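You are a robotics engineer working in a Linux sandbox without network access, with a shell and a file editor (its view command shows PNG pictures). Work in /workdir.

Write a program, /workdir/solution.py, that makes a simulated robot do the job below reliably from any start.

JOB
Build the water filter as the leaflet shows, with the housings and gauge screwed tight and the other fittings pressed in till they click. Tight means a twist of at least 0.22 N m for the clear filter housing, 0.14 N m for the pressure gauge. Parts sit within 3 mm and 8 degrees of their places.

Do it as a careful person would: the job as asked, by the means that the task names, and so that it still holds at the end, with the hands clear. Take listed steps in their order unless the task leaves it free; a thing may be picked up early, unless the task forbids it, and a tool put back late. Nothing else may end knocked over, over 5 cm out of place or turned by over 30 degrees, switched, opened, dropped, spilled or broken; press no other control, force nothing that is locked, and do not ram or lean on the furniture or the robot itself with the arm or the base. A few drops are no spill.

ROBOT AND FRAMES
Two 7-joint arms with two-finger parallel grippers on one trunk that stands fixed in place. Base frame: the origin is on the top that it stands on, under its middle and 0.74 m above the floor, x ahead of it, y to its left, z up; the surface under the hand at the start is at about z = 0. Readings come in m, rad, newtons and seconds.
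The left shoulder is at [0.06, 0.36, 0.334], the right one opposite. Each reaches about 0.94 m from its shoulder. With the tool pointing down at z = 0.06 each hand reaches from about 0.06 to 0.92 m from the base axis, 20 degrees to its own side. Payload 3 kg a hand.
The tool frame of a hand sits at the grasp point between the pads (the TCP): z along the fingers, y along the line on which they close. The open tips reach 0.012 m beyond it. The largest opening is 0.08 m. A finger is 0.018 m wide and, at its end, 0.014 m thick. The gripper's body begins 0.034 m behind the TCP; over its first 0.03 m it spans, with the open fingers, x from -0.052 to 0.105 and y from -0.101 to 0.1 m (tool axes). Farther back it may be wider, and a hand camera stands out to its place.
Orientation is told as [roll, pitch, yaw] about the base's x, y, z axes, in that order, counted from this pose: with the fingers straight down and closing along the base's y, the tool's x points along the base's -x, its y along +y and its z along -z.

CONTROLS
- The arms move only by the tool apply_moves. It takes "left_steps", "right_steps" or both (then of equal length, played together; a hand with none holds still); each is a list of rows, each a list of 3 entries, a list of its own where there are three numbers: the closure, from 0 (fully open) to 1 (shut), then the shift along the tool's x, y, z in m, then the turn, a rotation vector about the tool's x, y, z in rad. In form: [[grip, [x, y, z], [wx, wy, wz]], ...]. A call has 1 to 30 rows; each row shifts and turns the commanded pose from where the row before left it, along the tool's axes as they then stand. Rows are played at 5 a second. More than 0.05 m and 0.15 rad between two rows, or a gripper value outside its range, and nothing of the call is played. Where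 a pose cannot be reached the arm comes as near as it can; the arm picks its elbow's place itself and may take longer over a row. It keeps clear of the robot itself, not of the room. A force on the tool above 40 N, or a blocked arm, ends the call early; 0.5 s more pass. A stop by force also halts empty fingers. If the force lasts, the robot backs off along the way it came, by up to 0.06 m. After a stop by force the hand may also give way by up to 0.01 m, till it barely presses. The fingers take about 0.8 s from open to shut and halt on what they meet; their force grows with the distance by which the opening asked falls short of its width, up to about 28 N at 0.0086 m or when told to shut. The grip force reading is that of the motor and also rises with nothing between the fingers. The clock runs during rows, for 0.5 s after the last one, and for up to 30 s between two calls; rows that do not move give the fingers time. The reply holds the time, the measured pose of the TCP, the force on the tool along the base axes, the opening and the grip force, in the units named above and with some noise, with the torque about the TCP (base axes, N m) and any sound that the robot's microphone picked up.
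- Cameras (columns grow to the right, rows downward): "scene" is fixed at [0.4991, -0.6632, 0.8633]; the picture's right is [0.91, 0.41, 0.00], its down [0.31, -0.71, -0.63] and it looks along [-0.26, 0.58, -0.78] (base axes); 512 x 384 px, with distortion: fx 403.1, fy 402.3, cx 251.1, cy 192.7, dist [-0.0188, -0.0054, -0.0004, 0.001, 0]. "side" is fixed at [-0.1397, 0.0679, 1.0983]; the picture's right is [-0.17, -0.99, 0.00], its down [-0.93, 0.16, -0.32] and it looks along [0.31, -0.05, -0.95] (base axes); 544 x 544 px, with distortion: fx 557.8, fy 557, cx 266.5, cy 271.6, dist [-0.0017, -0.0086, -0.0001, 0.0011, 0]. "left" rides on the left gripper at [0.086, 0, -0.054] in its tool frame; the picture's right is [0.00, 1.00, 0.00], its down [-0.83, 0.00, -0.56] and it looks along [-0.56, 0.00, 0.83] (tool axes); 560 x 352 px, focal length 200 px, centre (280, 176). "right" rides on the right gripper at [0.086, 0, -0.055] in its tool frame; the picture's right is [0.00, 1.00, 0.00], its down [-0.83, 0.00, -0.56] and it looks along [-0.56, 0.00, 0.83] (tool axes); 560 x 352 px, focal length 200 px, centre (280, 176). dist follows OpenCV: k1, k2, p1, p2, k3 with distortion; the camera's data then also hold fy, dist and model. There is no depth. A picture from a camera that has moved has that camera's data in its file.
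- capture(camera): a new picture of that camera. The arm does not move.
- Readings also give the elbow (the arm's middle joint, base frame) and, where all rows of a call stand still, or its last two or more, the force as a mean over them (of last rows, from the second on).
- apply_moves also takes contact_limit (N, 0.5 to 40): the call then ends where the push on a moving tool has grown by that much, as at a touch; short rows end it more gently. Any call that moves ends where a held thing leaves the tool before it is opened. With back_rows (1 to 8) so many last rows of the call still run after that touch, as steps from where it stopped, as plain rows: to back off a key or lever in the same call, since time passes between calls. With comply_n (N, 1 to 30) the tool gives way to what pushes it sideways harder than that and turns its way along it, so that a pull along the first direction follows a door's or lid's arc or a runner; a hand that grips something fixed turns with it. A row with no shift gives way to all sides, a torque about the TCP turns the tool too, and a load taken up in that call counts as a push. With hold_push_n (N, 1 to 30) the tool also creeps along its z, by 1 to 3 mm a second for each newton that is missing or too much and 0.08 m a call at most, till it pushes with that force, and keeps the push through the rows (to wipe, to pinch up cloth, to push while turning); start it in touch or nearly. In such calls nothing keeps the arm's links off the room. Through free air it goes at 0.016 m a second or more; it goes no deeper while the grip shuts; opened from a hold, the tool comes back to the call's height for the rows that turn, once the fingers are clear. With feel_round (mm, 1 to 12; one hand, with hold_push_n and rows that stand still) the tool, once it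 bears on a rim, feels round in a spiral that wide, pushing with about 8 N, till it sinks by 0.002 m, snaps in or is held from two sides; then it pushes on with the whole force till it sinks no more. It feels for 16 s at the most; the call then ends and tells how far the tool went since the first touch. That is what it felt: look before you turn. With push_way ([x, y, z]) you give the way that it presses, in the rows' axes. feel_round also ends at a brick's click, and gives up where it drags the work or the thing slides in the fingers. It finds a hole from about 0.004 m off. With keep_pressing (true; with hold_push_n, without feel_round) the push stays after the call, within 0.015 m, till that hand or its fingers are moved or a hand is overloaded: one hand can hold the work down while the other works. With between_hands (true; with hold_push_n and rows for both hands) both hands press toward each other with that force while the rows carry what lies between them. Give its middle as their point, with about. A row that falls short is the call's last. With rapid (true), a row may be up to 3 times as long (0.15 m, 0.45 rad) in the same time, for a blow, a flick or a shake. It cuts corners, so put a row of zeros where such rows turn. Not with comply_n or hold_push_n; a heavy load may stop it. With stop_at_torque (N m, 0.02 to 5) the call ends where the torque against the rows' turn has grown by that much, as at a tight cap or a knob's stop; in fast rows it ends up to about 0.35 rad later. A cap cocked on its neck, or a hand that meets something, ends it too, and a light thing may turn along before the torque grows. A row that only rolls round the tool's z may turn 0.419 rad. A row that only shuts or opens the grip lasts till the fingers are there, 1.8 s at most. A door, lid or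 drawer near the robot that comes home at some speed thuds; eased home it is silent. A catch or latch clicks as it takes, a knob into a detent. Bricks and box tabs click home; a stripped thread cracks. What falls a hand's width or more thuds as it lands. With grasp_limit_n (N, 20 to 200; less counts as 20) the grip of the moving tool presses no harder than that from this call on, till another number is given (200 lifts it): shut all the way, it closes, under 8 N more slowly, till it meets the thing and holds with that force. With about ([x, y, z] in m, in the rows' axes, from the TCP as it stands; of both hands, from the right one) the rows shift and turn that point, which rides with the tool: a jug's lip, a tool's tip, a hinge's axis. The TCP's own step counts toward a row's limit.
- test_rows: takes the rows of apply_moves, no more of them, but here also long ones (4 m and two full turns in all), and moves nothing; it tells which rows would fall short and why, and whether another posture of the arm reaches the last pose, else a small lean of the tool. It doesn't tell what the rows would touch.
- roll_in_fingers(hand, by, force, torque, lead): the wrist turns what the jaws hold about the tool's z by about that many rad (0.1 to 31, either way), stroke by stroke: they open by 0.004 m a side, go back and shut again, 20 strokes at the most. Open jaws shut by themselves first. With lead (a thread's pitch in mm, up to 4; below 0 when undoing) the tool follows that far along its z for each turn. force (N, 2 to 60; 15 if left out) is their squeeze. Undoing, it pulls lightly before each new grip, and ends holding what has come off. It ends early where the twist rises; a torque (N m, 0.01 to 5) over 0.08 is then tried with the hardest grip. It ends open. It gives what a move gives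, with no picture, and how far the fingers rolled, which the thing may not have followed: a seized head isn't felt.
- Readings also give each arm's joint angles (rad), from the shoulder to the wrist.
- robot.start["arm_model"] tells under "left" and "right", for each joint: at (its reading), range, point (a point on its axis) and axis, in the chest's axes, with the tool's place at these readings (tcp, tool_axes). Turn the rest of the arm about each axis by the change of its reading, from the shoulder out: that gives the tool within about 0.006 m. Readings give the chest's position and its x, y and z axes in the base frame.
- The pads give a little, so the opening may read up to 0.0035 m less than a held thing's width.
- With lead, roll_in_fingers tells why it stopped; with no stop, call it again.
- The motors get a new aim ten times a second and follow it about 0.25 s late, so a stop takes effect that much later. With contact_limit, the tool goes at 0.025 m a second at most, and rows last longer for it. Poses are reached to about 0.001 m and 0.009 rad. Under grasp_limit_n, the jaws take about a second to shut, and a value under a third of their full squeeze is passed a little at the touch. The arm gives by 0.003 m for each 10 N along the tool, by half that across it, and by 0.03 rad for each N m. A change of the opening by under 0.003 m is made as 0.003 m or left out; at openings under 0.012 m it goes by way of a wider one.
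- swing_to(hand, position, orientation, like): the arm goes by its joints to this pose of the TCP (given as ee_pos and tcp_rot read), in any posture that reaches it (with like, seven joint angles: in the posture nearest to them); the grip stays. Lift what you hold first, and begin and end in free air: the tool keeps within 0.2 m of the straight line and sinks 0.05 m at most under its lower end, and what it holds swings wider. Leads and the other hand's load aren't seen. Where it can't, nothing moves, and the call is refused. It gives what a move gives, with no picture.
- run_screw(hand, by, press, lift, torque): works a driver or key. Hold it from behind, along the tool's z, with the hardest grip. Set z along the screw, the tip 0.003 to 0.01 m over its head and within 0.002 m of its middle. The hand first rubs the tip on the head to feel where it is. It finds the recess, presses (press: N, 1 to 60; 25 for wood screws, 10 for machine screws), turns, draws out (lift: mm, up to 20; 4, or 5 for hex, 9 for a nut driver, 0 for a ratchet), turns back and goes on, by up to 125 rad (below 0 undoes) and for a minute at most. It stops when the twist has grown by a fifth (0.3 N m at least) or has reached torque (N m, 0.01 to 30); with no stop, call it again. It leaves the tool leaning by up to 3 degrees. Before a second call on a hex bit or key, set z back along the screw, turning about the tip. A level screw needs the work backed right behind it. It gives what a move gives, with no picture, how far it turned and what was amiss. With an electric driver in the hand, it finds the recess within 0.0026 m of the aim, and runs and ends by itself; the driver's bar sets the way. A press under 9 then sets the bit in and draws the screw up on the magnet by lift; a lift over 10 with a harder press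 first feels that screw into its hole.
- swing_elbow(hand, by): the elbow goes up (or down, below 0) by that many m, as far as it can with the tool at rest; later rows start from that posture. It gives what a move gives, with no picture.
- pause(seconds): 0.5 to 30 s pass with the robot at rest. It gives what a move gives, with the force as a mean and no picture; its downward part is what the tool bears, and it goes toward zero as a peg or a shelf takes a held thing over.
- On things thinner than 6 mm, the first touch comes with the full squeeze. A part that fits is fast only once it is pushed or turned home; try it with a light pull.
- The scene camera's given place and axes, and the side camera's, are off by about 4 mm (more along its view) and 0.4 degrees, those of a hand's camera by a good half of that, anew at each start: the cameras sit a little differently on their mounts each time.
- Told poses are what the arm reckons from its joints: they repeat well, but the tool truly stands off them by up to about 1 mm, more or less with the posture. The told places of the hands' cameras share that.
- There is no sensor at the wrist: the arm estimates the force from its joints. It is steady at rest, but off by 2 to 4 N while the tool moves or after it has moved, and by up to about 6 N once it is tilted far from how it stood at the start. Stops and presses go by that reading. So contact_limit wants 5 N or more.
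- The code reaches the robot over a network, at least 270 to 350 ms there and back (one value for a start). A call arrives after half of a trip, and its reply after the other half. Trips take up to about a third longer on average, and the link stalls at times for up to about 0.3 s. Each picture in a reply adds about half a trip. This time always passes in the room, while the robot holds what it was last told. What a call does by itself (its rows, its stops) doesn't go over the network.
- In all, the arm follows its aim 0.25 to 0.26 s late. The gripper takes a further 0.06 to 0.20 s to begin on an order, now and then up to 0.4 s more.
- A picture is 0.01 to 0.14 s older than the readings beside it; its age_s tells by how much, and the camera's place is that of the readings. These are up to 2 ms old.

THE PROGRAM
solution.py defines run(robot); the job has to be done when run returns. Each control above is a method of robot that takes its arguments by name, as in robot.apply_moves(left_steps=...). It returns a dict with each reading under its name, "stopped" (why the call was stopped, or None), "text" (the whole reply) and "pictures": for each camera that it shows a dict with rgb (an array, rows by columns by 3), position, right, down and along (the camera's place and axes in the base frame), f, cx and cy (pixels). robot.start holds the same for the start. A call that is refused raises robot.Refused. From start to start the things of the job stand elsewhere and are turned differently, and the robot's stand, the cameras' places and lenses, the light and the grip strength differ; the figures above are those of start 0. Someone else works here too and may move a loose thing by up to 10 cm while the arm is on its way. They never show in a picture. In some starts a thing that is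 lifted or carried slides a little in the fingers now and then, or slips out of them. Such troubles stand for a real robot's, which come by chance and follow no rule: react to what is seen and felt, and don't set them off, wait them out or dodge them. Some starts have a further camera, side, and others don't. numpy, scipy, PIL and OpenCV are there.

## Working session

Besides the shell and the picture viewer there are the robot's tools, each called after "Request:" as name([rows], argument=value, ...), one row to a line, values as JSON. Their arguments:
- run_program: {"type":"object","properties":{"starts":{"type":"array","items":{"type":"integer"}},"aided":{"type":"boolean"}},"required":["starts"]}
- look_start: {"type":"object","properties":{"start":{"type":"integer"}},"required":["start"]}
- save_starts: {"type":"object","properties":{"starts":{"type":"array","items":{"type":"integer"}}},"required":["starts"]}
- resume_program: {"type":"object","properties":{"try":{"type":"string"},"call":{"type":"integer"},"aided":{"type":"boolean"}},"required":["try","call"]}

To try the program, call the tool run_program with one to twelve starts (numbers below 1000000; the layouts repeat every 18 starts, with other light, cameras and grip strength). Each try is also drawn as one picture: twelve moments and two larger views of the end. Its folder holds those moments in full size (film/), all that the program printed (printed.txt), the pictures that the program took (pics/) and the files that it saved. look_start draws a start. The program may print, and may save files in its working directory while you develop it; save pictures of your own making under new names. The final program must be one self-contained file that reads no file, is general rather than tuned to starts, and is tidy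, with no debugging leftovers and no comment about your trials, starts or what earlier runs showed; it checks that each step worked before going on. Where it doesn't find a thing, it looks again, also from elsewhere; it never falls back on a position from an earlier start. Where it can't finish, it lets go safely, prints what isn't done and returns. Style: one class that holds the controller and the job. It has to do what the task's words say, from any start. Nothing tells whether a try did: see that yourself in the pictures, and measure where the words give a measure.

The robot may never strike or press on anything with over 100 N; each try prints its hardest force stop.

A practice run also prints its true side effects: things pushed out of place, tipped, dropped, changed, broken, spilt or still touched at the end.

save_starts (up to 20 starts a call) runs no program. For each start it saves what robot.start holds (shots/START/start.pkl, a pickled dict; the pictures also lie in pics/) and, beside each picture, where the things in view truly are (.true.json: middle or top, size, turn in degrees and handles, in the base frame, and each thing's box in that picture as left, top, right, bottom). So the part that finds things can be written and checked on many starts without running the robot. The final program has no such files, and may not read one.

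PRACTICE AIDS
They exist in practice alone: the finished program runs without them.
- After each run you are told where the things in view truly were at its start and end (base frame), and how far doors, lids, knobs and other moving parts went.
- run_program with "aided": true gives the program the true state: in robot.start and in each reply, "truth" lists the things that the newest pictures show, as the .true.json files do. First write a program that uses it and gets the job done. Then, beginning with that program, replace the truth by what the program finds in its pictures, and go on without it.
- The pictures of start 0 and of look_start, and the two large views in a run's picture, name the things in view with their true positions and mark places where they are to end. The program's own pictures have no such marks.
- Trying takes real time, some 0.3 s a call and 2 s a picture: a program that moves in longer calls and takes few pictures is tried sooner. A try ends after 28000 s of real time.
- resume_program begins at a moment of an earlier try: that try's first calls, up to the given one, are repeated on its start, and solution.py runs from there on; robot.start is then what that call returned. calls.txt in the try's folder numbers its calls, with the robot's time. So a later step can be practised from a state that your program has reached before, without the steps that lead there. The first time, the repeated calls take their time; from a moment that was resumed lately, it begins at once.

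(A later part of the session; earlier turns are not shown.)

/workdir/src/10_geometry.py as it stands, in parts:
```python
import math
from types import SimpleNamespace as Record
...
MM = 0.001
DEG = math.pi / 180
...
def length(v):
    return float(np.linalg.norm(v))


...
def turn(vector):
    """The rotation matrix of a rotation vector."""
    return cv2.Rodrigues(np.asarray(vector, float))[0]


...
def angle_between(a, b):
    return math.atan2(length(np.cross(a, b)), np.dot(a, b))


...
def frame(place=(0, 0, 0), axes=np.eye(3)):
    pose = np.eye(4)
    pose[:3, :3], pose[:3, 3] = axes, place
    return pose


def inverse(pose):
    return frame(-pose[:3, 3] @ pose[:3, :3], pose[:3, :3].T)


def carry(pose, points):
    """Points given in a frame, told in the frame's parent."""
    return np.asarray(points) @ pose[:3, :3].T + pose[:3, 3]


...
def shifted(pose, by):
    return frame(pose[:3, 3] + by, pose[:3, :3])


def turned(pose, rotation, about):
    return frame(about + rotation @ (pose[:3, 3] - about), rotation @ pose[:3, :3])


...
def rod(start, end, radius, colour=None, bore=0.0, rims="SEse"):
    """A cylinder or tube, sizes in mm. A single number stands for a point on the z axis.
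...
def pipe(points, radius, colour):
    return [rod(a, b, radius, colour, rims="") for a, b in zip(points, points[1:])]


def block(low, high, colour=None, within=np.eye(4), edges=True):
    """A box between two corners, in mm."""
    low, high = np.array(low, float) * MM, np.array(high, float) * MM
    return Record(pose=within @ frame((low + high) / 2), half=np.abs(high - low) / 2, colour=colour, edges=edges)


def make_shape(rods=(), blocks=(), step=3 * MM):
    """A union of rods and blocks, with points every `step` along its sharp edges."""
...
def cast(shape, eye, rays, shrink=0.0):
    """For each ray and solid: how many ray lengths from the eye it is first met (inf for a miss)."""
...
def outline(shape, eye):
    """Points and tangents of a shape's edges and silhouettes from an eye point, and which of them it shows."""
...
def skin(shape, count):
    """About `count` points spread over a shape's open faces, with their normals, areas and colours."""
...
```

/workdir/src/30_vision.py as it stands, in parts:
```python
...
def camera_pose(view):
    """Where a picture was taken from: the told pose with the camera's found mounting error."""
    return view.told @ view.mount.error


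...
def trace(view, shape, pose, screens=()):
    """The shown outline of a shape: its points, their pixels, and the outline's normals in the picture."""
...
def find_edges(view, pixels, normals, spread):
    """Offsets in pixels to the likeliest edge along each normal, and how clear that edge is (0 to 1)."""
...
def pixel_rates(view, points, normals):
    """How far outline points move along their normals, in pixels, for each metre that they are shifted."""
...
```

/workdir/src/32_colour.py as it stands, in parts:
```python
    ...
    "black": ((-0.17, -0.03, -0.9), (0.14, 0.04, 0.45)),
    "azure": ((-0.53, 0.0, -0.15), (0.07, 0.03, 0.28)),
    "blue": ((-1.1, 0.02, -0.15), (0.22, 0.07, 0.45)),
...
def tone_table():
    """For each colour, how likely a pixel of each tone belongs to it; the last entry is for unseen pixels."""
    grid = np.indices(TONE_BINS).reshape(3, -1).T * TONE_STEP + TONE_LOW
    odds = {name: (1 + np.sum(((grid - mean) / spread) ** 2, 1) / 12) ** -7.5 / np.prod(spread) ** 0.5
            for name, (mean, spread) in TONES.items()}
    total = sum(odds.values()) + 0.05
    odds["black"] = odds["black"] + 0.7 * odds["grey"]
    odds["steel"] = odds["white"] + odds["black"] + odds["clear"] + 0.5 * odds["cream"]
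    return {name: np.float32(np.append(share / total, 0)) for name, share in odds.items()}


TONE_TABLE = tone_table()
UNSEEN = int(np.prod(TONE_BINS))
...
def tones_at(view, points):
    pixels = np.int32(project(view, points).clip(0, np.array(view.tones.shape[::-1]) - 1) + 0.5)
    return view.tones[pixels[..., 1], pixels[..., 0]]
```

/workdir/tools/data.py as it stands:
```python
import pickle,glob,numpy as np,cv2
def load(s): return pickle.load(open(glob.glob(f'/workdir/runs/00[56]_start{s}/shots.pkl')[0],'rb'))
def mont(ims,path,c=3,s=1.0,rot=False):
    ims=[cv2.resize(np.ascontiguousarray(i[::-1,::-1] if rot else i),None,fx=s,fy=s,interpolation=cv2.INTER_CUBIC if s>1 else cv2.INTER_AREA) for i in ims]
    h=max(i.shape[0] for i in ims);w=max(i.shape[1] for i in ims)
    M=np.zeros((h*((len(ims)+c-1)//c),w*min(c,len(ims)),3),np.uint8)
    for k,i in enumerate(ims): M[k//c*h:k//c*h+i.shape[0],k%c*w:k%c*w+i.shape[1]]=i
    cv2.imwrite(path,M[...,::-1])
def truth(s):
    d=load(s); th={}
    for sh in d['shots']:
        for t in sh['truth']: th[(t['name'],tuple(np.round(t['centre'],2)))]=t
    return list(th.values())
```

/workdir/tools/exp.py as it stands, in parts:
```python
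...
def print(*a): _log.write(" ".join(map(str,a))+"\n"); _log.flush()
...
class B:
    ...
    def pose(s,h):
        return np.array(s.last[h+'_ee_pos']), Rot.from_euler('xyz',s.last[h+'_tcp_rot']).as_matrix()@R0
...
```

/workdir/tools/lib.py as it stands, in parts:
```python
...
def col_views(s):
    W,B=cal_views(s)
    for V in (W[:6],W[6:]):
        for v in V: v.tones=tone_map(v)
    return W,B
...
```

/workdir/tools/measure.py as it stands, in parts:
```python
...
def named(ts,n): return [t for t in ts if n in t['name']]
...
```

View /workdir/view/a.png

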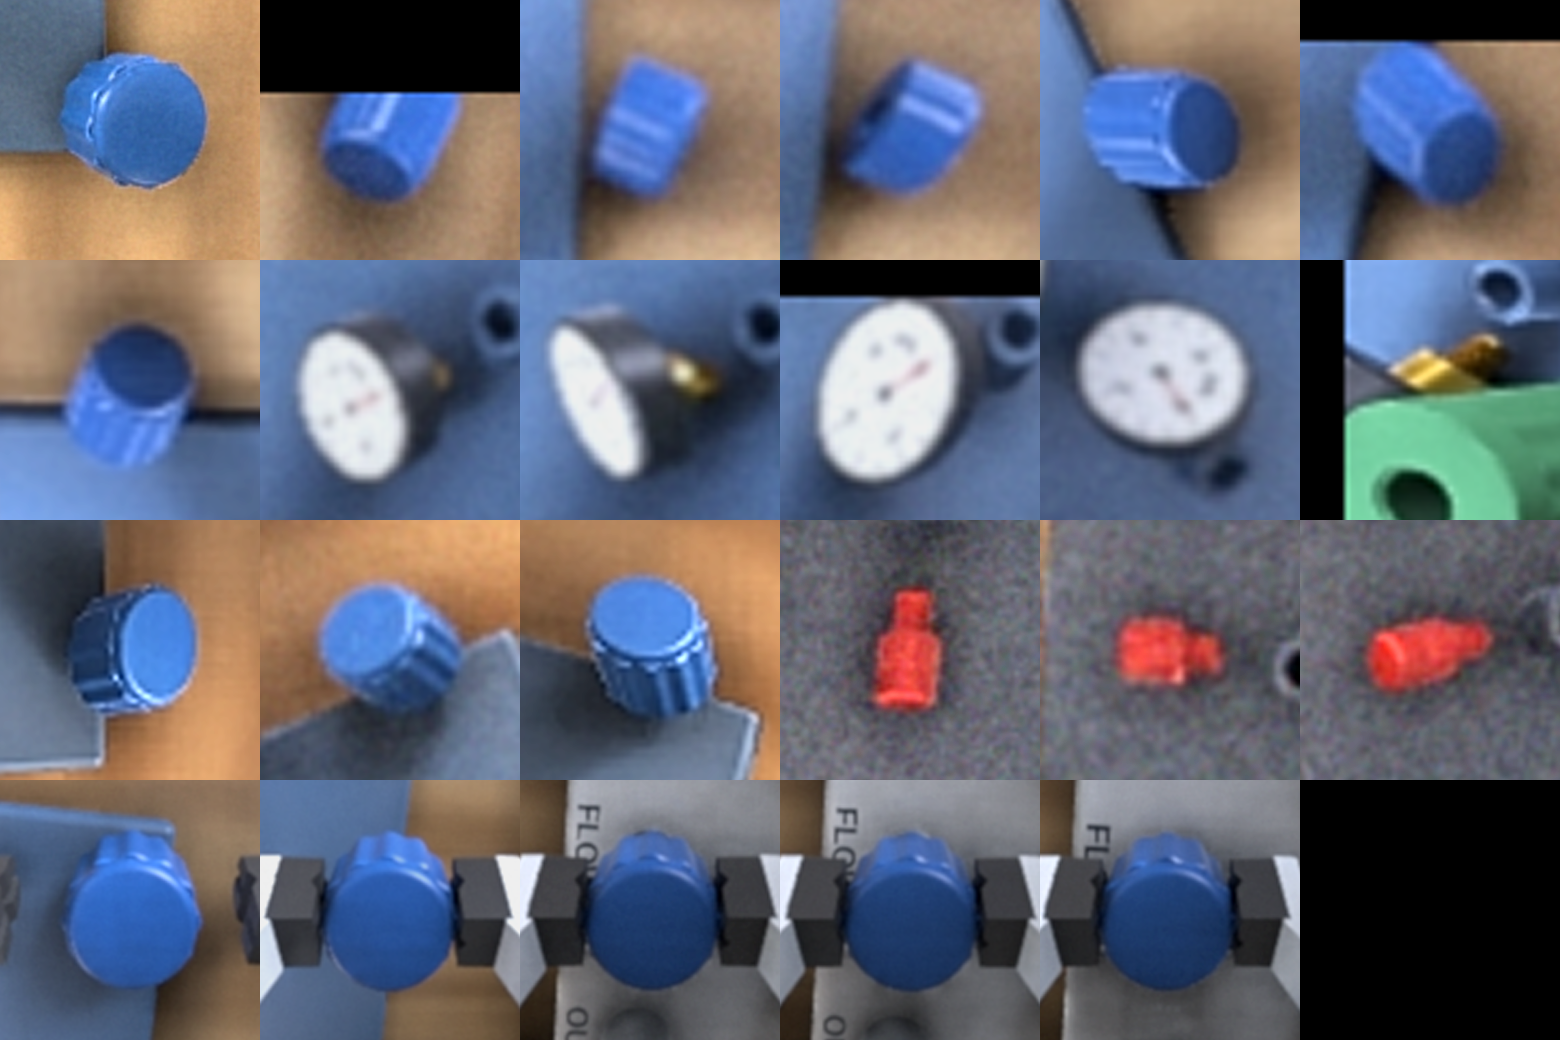

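```bash
cd /workdir && cat > src/20_models.py <<'E'


# ----------------------------------------------------------------- things

def finger_blocks(opening):
    half = opening / 2 / MM
    steps = ((9, 0, 14, -9, 12), (10, 6, 21, -19, -9), (11, 10, 27, -35, -19))
    return [block((-w, side * (half + inner), top), (w, side * (half + outer), tip))
            for side in (-1, 1) for w, inner, outer, top, tip in steps]


def pad_lines():
    """Edges of the open fingers that their own camera sees."""
    lines = (((8.7, 41.5, 9.83), (8.7, 52.8, 9.83)), ((8.7, 49.28, -5.1), (8.7, 49.28, 7.8)),
             ((8.7, 54.32, -2.5), (8.7, 54.32, 7.8)), ((8.7, 54.32, -3.46), (10.4, 67.05, -26)),
             ((-8, 41.5, -6.6), (-8, 47.8, -6.6)), ((-6, 47.03, -6.6), (6, 47.03, -6.6)))
    return make_shape([rod(*np.multiply(line, (1, side, 1)), 0, rims="") for line in lines for side in (-1, 1)],
                      step=1.5 * MM)


PALM = [block((-19, -102, -60), (19, 102, -34))]
PAD_LINES = pad_lines()

DECK = 34
COLLARS = {"cream": (-86, 24), "black": (0, 24), "green": (86, 24)}
PORTS = {"elbow": (-120, -44), "gauge": (-60, -44), "stopper": (0, -44), "knob": (60, -44), "spout": (120, -44)}
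SOCKETS = {"grey board": ((-42, -5, 22), (52, -5, 22)), "blue board": ((1, -79, 22), (45, 92, 29))}


def base_shape():
    rods = []
    for colour, (x, y) in COLLARS.items():
        rods += [rod((x, y, DECK), (x, y, 48.5), 23.9, bore=21.8, rims="S"),
                 rod((x, y, 37), (x, y, 50.7), 22.4, bore=21.8, rims="se"), rod((x, y, 37), (x, y, 56), 6.4),
                 rod((x, y, DECK), (x, y, 36.9), 21.8, colour, rims="")]
    for port, radius, bore, top in (("elbow", 10, 5.1, 47.7), ("gauge", 9, 5.2, 45.5), ("stopper", 9, 4.9, 45.5),
                                    ("knob", 9, 0, 40), ("knob", 3.9, 0, 52.5), ("spout", 11, 6.2, 53.5)):
        rods.append(rod(PORTS[port] + (DECK,), PORTS[port] + (top,), radius, bore=bore, rims="SEe"))
    for z in (3.5, DECK - 3.5):
        rods += pipe([(141.5 * a, 66.5 * b, z) for a, b in ((1, 1), (-1, 1), (-1, -1), (1, -1), (1, 1))], 3.5, None)
    return make_shape(rods, [block((-145, -70, 3.5), (145, 70, DECK - 3.5), "white", edges=False),
                             block((-141.5, -66.5, 0), (141.5, 66.5, DECK), "white", edges=False)], 4 * MM)


def board_shape(name, colour, rails=()):
    sockets = [rod((x, y, 8), (x, y, top), 9, bore=5.5, rims="Ee") for x, y, top in SOCKETS[name]]
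    bars = [block((x - 2, -117.5, 8), (x + 2, -53.5, 15), edges=False) for x in rails]
    return make_shape(sockets, [block((-125, -125, 0), (125, 125, 8), colour)] + bars, 6 * MM)


def leaflet_shape():
    front, back = frame((0, -96.5 * MM, 0), turn(-27 * DEG * X)), frame((0, 96.5 * MM, 0), turn(12.3 * DEG * X))
    return make_shape([], [block((-210, 0, 0), (210, 1, 297), "white", front),
                           block((-200, -1, 0), (200, 0, 265), None, back, edges=False)], 8 * MM)


def spout_shape():
    bend = [(29.8 * (1 - math.cos(a)), 0, 124.1 + 29.8 * math.sin(a)) for a in np.linspace(0, 162 * DEG, 9)]
    tube = pipe([(0, 0, 35.5)] + bend, 4.55, "steel")
    tube[-1].rims = "E"
    return make_shape(tube + [rod(0, 28, 5.5, "steel"), rod(28, 35.5, 9.5, "steel")])


SHAPES = {
    "base": base_shape(),
    "leaflet": leaflet_shape(),
    "grey board": board_shape("grey board", "grey", [x + side for x in (-84, 0, 84) for side in (-14.5, 14.5)]),
    "blue board": board_shape("blue board", "azure"),
    "ring": make_shape([rod(1, 3, 28.3, "orange", bore=24.8)], step=5 * MM),
    "housing": make_shape([rod(0, 92.5, 27.2, "clear"), rod(92.5, 111.3, 15, "white", rims="E")], step=4 * MM),
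    **{colour: make_shape([rod(0.7, 91.3, 20.1, colour, bore=6.8)]) for colour in COLLARS},
    "stopper": make_shape([rod(0, 10.3, 4.4, "red"), rod(10.3, 25.2, 7.9, "red")], step=1.5 * MM),
    "knob": make_shape([rod(0, 12, 14.4, "blue", bore=4.5, rims="Ss"), rod(12, 18.5, 14.4, "blue", rims=""),
                        rod(18.5, 20.5, 13.3, "blue", rims="E")], step=2 * MM),
    "gauge": make_shape([rod(0, 18, 4.5), rod(18, 33.5, 20, "black"), rod(33.5, 34, 17.8, "white", rims="E")]),
    "elbow": make_shape([rod(0, 11, 4.7, "white"), rod(11, 37, 9, "white", rims="S"), rod(37, 39, 7, "white", rims="E"),
                         rod((7, 0, 30.5), (25, 0, 30.5), 7.3, "white", rims="E"),
                         rod((25, 0, 30.5), (28, 0, 30.5), 6.3, "blue", rims="E")], step=2 * MM),
    "spout": spout_shape(),
}
E
python - <<'E'
s=open('/workdir/src/32_colour.py').read()
s=s.replace('"azure": ((-0.53, 0.0, -0.15), (0.07, 0.03, 0.28))','"azure": ((-0.55, 0.0, -0.15), (0.10, 0.03, 0.28))')
s=s.replace('''    odds["black"] =''','''    odds["blue"] = odds["blue"] * np.clip(-0.5 - 1.4 * grid[:, 0], 0, 1)
    odds["black"] =''')
open('/workdir/src/32_colour.py','w').write(s)
E
cat > src/34_search.py <<'E'


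# --------------------------------------------------------- finding things

def grain_map(view):
    """How strongly, and along which doubled angle, edges run near each pixel."""
    xx, yy, xy = (cv2.transform(a * b, np.ones((1, 3))) for a, b in
                  ((view.slope_x, view.slope_x), (view.slope_y, view.slope_y), (view.slope_x, view.slope_y)))
    scale = view.free / (1.3 * cv2.GaussianBlur(xx + yy, (0, 0), 2.5) + 2 * view.faint ** 2)
    return cv2.GaussianBlur(cv2.merge([(yy - xx) * scale, -2 * xy * scale]), (0, 0), 1.2)


@functools.lru_cache(None)
def probes(kind):
    """A few points of a thing's faces, edges and axes, enough to rate many poses quickly."""
    shape = SHAPES[kind]
    faces = skin(shape, 400)
    colours, picks, weights = np.array(faces.colours), [], []
    for colour in sorted(set(faces.colours) - {None}):
        own = np.flatnonzero(colours == colour)
        share = len(own) / len(colours)
        chosen = own[np.unique(np.linspace(0, len(own) - 1, 8 + int(90 * share)).astype(int))]
        picks += list(chosen)
        weights += [(share + 0.06) / len(chosen)] * len(chosen)
    stride = 1 + (len(shape.points) + 2 * len(shape.side_rod)) // 110
    rims, side_rod = shape.points[::stride], shape.side_rod[::stride]
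    ways = np.array([way for way in itertools.product((-1, 0, 1), repeat=3) if any(way)])
    open_to = np.array([cast(shape, shape.middle + way, rims - shape.middle - way, 0.15 * MM).min(1) > 1 for way in ways])
    return Record(points=faces.points[picks], normals=faces.normals[picks], weights=np.array(weights) / sum(weights),
                  colours=colours[picks], hull=np.vstack([faces.points[::4], rims]), rims=rims,
                  rim_ways=shape.tangents[::stride], ways=ways / np.linalg.norm(ways, axis=1)[:, None], open_to=open_to,
                  spine=shape.start[side_rod] + shape.axis[side_rod] * shape.side_height[::stride, None], side_rod=side_rod)


def rate_poses(kind, poses, views):
    """How well the colours and edges of the views agree with the thing at each pose; about 1 at best."""
    shape, probe = SHAPES[kind], probes(kind)
    total, weight = np.zeros(len(poses)), np.full(len(poses), 1e-6)
    tangents = np.float32(np.vstack([probe.rim_ways] + [shape.axis[probe.side_rod]] * 2).T)
    for view in views:
        height, width = view.tones.shape
        lens = np.array([[view.focal, 0, view.centre[0] + 0.5], [0, view.focal, view.centre[1] + 0.5], [0, 0, 1]])
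        seen = inverse(camera_pose(view))[:3] @ poses
        eyes = np.float32(-np.einsum("nij,ni->nj", seen[:, :, :3], seen[:, :, 3]))
        turns, shifts = np.split(np.float32(lens @ seen), [3], axis=2)

        def places(points):
            x, y, z = (turns @ np.float32(points) + shifts).transpose(1, 0, 2)
            x, y = x / np.maximum(z, 1e-3), y / np.maximum(z, 1e-3)
            return x, y, np.int32(y.clip(0, height - 1)) * width + np.int32(x.clip(0, width - 1))

        tones = view.tones.ravel()[places(probe.points.T)[2]]
        facing = np.maximum(eyes @ probe.normals.T - np.sum(probe.points * probe.normals, 1), 0) * probe.weights
        match = np.empty(tones.shape, np.float32)
        for colour in set(probe.colours):
            match[:, probe.colours == colour] = TONE_TABLE[colour][tones[:, probe.colours == colour]]
        shown = facing * (tones != UNSEEN) / (facing.sum(1, keepdims=True) + 1e-9)

        across = np.cross(shape.axis, eyes[:, None] - shape.start)
        across = (across * (shape.radius / (np.linalg.norm(across, axis=2) + 1e-9))[..., None])[:, probe.side_rod]
        edges = np.concatenate([np.broadcast_to(probe.rims, (len(poses),) + probe.rims.shape),
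                                probe.spine + across, probe.spine - across], 1)
        x, y, index = places(edges.transpose(0, 2, 1))
        dx, dy, dz = (turns @ tangents).transpose(1, 0, 2)
        dx, dy = dx - x * dz, dy - y * dz
        run = np.hypot(dx, dy) + 1e-9
        grain = view.grain.reshape(-1, 2)[index]
        along = (grain[..., 0] * (dx * dx - dy * dy) + grain[..., 1] * 2 * dx * dy) / run ** 2
        run[:, :len(probe.rims)] *= probe.open_to[np.argmax((eyes - shape.middle) @ probe.ways.T, 1)]

        nearness = 1 / np.linalg.norm(eyes - shape.middle, axis=1).clip(0.15) ** 2
        total += nearness * (0.5 * np.sum(shown * match, 1) + np.sum(run * along, 1) / run.sum(1))
        weight += nearness * (0.1 + 0.9 * shown.sum(1))
    return total / weight


def scatter(kind, views, low, high, count, dice):
    """Random poses of a thing at rest, mostly where the views show its colours."""
    probe, flat = probes(kind), SHAPES[kind].reach > 0.12
    spots = dice.uniform(np.append(low, 0), np.append(high, 1.5 * min(SHAPES[kind].reach, 0.04)), (12 * count, 3))
    colour = max(set(probe.colours), key=lambda name: probe.weights[probe.colours == name].sum())
    colour = "white" if kind == "gauge" else colour
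    tones = np.array([tones_at(view, spots) for view in views])
    votes = (TONE_TABLE[colour][tones].sum(0) / ((tones != UNSEEN).sum(0) + 0.5)) ** 3 + 1e-4
    cells = np.int32((spots[:, :2] - low) / (1.2 * SHAPES[kind].reach)) @ (1, 100)
    votes /= np.bincount(cells, votes)[cells] ** 0.6
    spots = spots[dice.choice(len(spots), count, p=votes / votes.sum())]
    yaw, spin, draw = dice.uniform(-math.pi, math.pi, count), dice.uniform(-math.pi, math.pi, count), dice.random(count)
    tilt = np.where(flat | (draw < 0.3), 0, np.where(draw < 0.7, math.pi / 2, np.arccos(dice.uniform(-1, 1, count))))
    spin = np.where(draw < 0.7, np.sign(spin) * math.pi / 2, spin)
    poses = np.tile(np.eye(4), (count, 1, 1))
    poses[:, :3, :3] = Rotation.from_euler("ZYZ", np.column_stack([yaw, tilt, spin])).as_matrix()
    anchors = dice.choice(probe.points[probe.colours == colour], count)
    poses[:, :3, 3] = spots - np.einsum("nij,nj->ni", poses[:, :3, :3], anchors)
    poses[:, 2, 3] = 0 if flat else dice.uniform(0, 0.016, count) - (poses[:, 2, :3] @ probe.hull.T).min(1)
    return poses


def landmarks(kind, poses):
    """Points of a thing that tell its poses apart, whatever its turn about a round axis."""
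    shape = SHAPES[kind]
    ways = [Z, -Z] + [X] * (kind not in ROUND)
    return (poses[:, :3, :3] @ (shape.middle + 0.7 * shape.reach * np.array(ways)).T + poses[:, :3, 3:]).reshape(len(poses), -1)


def climb(kind, poses, rate, dice, keep=24, rounds=9):
    """Improves the best of the poses by ever smaller random steps. Gives a few unlike ones, the best first."""
    shape, flat = SHAPES[kind], SHAPES[kind].reach > 0.12
    scores = rate(poses)
    for stage in np.linspace(0, 1, rounds):
        marks, open_scores, best = landmarks(kind, poses), scores.copy(), []
        while len(best) < keep * 0.2 ** stage and np.isfinite(open_scores.max()):
            best.append(open_scores.argmax())
            open_scores[np.linalg.norm(marks - marks[best[-1]], axis=1) < 0.6 * shape.reach] = -np.inf
        poses, scores = poses[best], scores[best]
        if stage == 1:
            return poses
        young = np.repeat(poses, 14 * keep // max(len(poses), keep // 3), 0)
        size = 0.2 * 0.2 ** stage * dice.uniform(0.3, 1.3, (len(young), 1))
        spins = Rotation.from_rotvec(1.3 * size * dice.normal(size=(len(young), 3)) * (Z if flat else 1)).as_matrix()
        middles = young[:, :3, :3] @ shape.middle + young[:, :3, 3]
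        middles += min(shape.reach, 0.03 + 0.05 * flat) * size * dice.normal(size=middles.shape) * (1, 1, 0.6 * (not flat))
        young[:, :3, :3] = spins @ young[:, :3, :3]
        young[:, :3, 3] = middles - young[:, :3, :3] @ shape.middle
        poses, scores = np.concatenate([poses, young]), np.concatenate([scores, rate(young)])


def leeway(shift, spin, axes=np.eye(3)):
    """How far a pose may be off: metres along and radians about the given axes."""
    return np.kron(np.eye(2), axes) * np.concatenate([np.ones(3) * shift, np.ones(3) * spin])


def refine(sightings, spreads=(2.5, 2, 1.5, 1, 1), mounts=()):
    """Moves things, and camera mounts, within their leeway till their outlines lie on the pictures' edges.

    A sighting is a view and a thing with shape, pose, leeway and screens. Each thing is also given
    `fit`, the share of its outline that lies on an edge, and `shown`, the length of that outline.
    """
    things = list({id(thing): thing for _, thing in sightings}.values())
    columns = {id(item): 6 * k + np.arange(6) for k, item in enumerate(things + list(mounts))}
    moved = np.zeros(6 * len(columns))
    for spread in spreads:
        stiffness, pull = np.eye(len(moved)), -moved
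        for thing in things:
            thing.fit, thing.shown = 0.0, 1e-9
        for view, thing in sightings:
            points, pixels, normals = trace(view, thing.shape, thing.pose, thing.screens)
            if len(points) < 4:
                continue
            offsets, clear = find_edges(view, pixels, normals, spread)
            rates, camera = pixel_rates(view, points, normals), camera_pose(view)
            slopes = np.hstack([rates, np.cross(points - carry(thing.pose, thing.shape.middle), rates)]) @ thing.leeway
            index = columns[id(thing)]
            if id(view.mount) in columns:
                turning = np.cross(points - camera[:3, 3], rates)
                slopes = np.hstack([slopes, -np.hstack([rates, turning]) @ leeway(*MOUNT_DOUBT, camera[:3, :3])])
                index = np.concatenate([index, columns[id(view.mount)]])
            weights = clear / (1 + (offsets / (0.6 * spread)) ** 2) ** 2 / (0.5 + spread) ** 2 * min(1, 150 / len(points))
            stiffness[np.ix_(index, index)] += slopes.T @ (slopes * weights[:, None])
            pull[index] += slopes.T @ (weights * offsets)
            zoom = np.linalg.norm(rates, axis=1) * MM
            thing.fit += np.sum(zoom * clear / (1 + (offsets / (0.8 + 0.3 * zoom)) ** 4))
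            thing.shown += zoom.sum()
        step = np.linalg.solve(stiffness, pull)
        moved += step
        for thing in things:
            change = thing.leeway @ step[columns[id(thing)]]
            thing.pose = shifted(turned(thing.pose, turn(change[3:]), carry(thing.pose, thing.shape.middle)), change[:3])
            thing.fit /= thing.shown
        for mount in mounts:
            change = leeway(*MOUNT_DOUBT) @ step[columns[id(mount)]]
            mount.error = mount.error @ frame(change[:3], turn(change[3:]))


MOUNT_DOUBT = (0.003, 0.003)
ROUND = ("ring", "housing", "stopper", "knob", "gauge") + tuple(COLLARS)
E
sed -i 's/^import math$/import functools\nimport itertools\nimport math/' src/10_geometry.py
sed -i 's/for v in V: v.tones=tone_map(v)/for v in V: v.tones=tone_map(v); v.grain=grain_map(v)/' tools/lib.py
echo "BASE=SHAPES['base']" >> tools/lib.py
cat > tools/t_find.py <<'E'
import sys,time
from measure import *
NAMES={'grey board':'grey parts','blue board':'blue parts'}
def find(kind,W,dice,count=3000):
    sh=SHAPES[kind]; flat=sh.reach>0.12; pr=probes(kind)
    def rate(P):
        low=(P[:,2,:3]@pr.hull.T).min(1)+P[:,2,3]
        return rate_poses(kind,P,W)-30*np.maximum(0,np.abs(low-0.008)-0.010)
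    P=scatter(kind,W,np.array([0.08,-0.62]),np.array([0.72,0.66]),count,dice)
    P=climb(kind,P,rate,dice,keep=40 if kind in('ring','housing') else 24)
    out=[]
    for p,sc in zip(P,rate(P)):
        t=Record(shape=sh,pose=p,leeway=leeway((.01,.01,0),.05*Z) if flat else leeway(.004,.15),screens=[])
        V=sorted(W,key=lambda v:length(camera_pose(v)[:3,3]-p[:3,3]))[:6]
        refine([(v,t) for v in V]); t.sc=sc; t.sc2=rate(t.pose[None])[0]; out.append(t)
    return out
if __name__=='__main__':
  for s in eval(sys.argv[1]):
    W,B=col_views(s); T=truth(s); dice=np.random.default_rng(1)
    for kind in sys.argv[2].split(',') if len(sys.argv)>2 else SHAPES:
        t0=time.time(); out=find(kind,W,dice); tt=named(T,NAMES.get(kind,kind)); line=''
        for t in out:
            c=carry(t.pose,t.shape.middle); b=min(tt,key=lambda b:length(b['centre']-c))
            line+=f" [{t.sc:.2f} {t.sc2:.2f} {t.fit:.2f} d{length(b['centre']-c)*1000:.0f} t{angle_between(t.pose[:3,2],Z)/DEG-b['tilt']:.0f}]"
        print(s,kind,f'{time.time()-t0:.1f}s',line)
E
cd tools && OMP_NUM_THREADS=1 python t_find.py "[1]"
```

```text
1 base 0.8s  [0.84 0.87 0.72 d1 t0] [0.45 0.45 0.28 d9 t0] [0.43 0.42 0.13 d849 t0] [0.42 0.42 0.24 d260 t0] [0.42 0.39 0.25 d361 t0]
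1 leaflet 0.4s  [0.81 0.84 0.80 d26 t0] [0.61 0.59 0.51 d110 t0] [0.58 0.57 0.45 d812 t0] [0.49 0.47 0.26 d189 t0] [0.49 0.48 0.20 d142 t0]
1 grey board 0.5s  [0.68 0.68 0.47 d1 t0] [0.65 0.65 0.37 d1 t0] [0.46 0.44 0.25 d22 t0] [0.41 0.41 0.21 d31 t0] [0.41 0.41 0.25 d73 t0]
1 blue board 0.5s  [0.92 0.94 0.49 d1 t0] [0.88 0.90 0.42 d1 t0] [0.88 0.88 0.44 d1 t0] [0.81 0.88 0.42 d1 t0] [0.56 0.55 0.27 d77 t0]
1 ring 0.5s  [1.29 1.29 0.89 d1 t2] [1.27 1.27 0.86 d1 t179] [1.27 1.28 0.88 d1 t2] [1.25 1.29 0.85 d1 t178] [1.23 1.25 0.86 d1 t2] [0.97 0.98 0.51 d2 t147] [0.91 0.96 0.49 d4 t32] [0.89 0.91 0.57 d9 t24]
1 housing 0.6s  [1.20 1.28 0.73 d1 t1] [1.09 1.18 0.73 d2 t1] [1.05 1.08 0.68 d19 t23] [0.96 1.01 0.47 d7 t7] [0.58 0.58 0.26 d19 t63] [0.58 0.59 0.29 d34 t9] [0.58 0.59 0.31 d13 t40] [0.54 0.54 0.21 d18 t26]
1 cream 0.4s  [1.30 1.31 0.70 d1 t-0] [0.91 1.04 0.52 d9 t-3] [0.91 0.96 0.50 d21 t-5] [0.84 0.86 0.41 d24 t-22] [0.78 0.81 0.34 d32 t-7]
1 black 0.4s  [1.29 1.30 0.85 d1 t180] [1.25 1.31 0.85 d1 t0] [0.67 0.67 0.28 d17 t154] [0.63 0.63 0.23 d13 t71] [0.56 0.54 0.21 d19 t108]
1 green 0.4s  [1.17 1.19 0.77 d1 t0] [0.92 0.99 0.59 d7 t179] [0.71 0.72 0.30 d16 t159] [0.67 0.71 0.35 d16 t159] [0.64 0.69 0.30 d16 t157]
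1 stopper 0.4s  [1.14 1.10 0.75 d1 t2] [0.95 1.04 0.65 d3 t9] [0.91 1.03 0.55 d4 t21] [0.91 0.92 0.44 d6 t172] [0.90 1.01 0.58 d5 t13]
1 knob 0.4s  [1.21 1.21 0.66 d2 t2] [1.06 1.06 0.59 d3 t177] [0.93 0.99 0.51 d6 t160] [0.89 1.05 0.47 d3 t23] [0.85 0.95 0.39 d3 t161]
1 gauge 0.5s  [0.62 0.60 0.27 d254 t23] [0.60 0.60 0.23 d325 t37] [0.59 0.58 0.19 d341 t5] [0.58 0.58 0.18 d344 t41] [0.55 0.52 0.32 d539 t94]
1 elbow 0.5s  [0.69 0.68 0.19 d594 t-69] [0.67 0.68 0.21 d589 t-72] [0.67 0.66 0.31 d272 t-69] [0.67 0.67 0.29 d425 t-64] [0.66 0.66 0.20 d599 t-69]
1 spout 0.5s  [0.86 0.85 0.38 d377 t31] [0.85 0.86 0.48 d371 t-0] [0.82 0.82 0.38 d332 t6] [0.81 0.82 0.43 d452 t74] [0.81 0.79 0.37 d361 t22]
```

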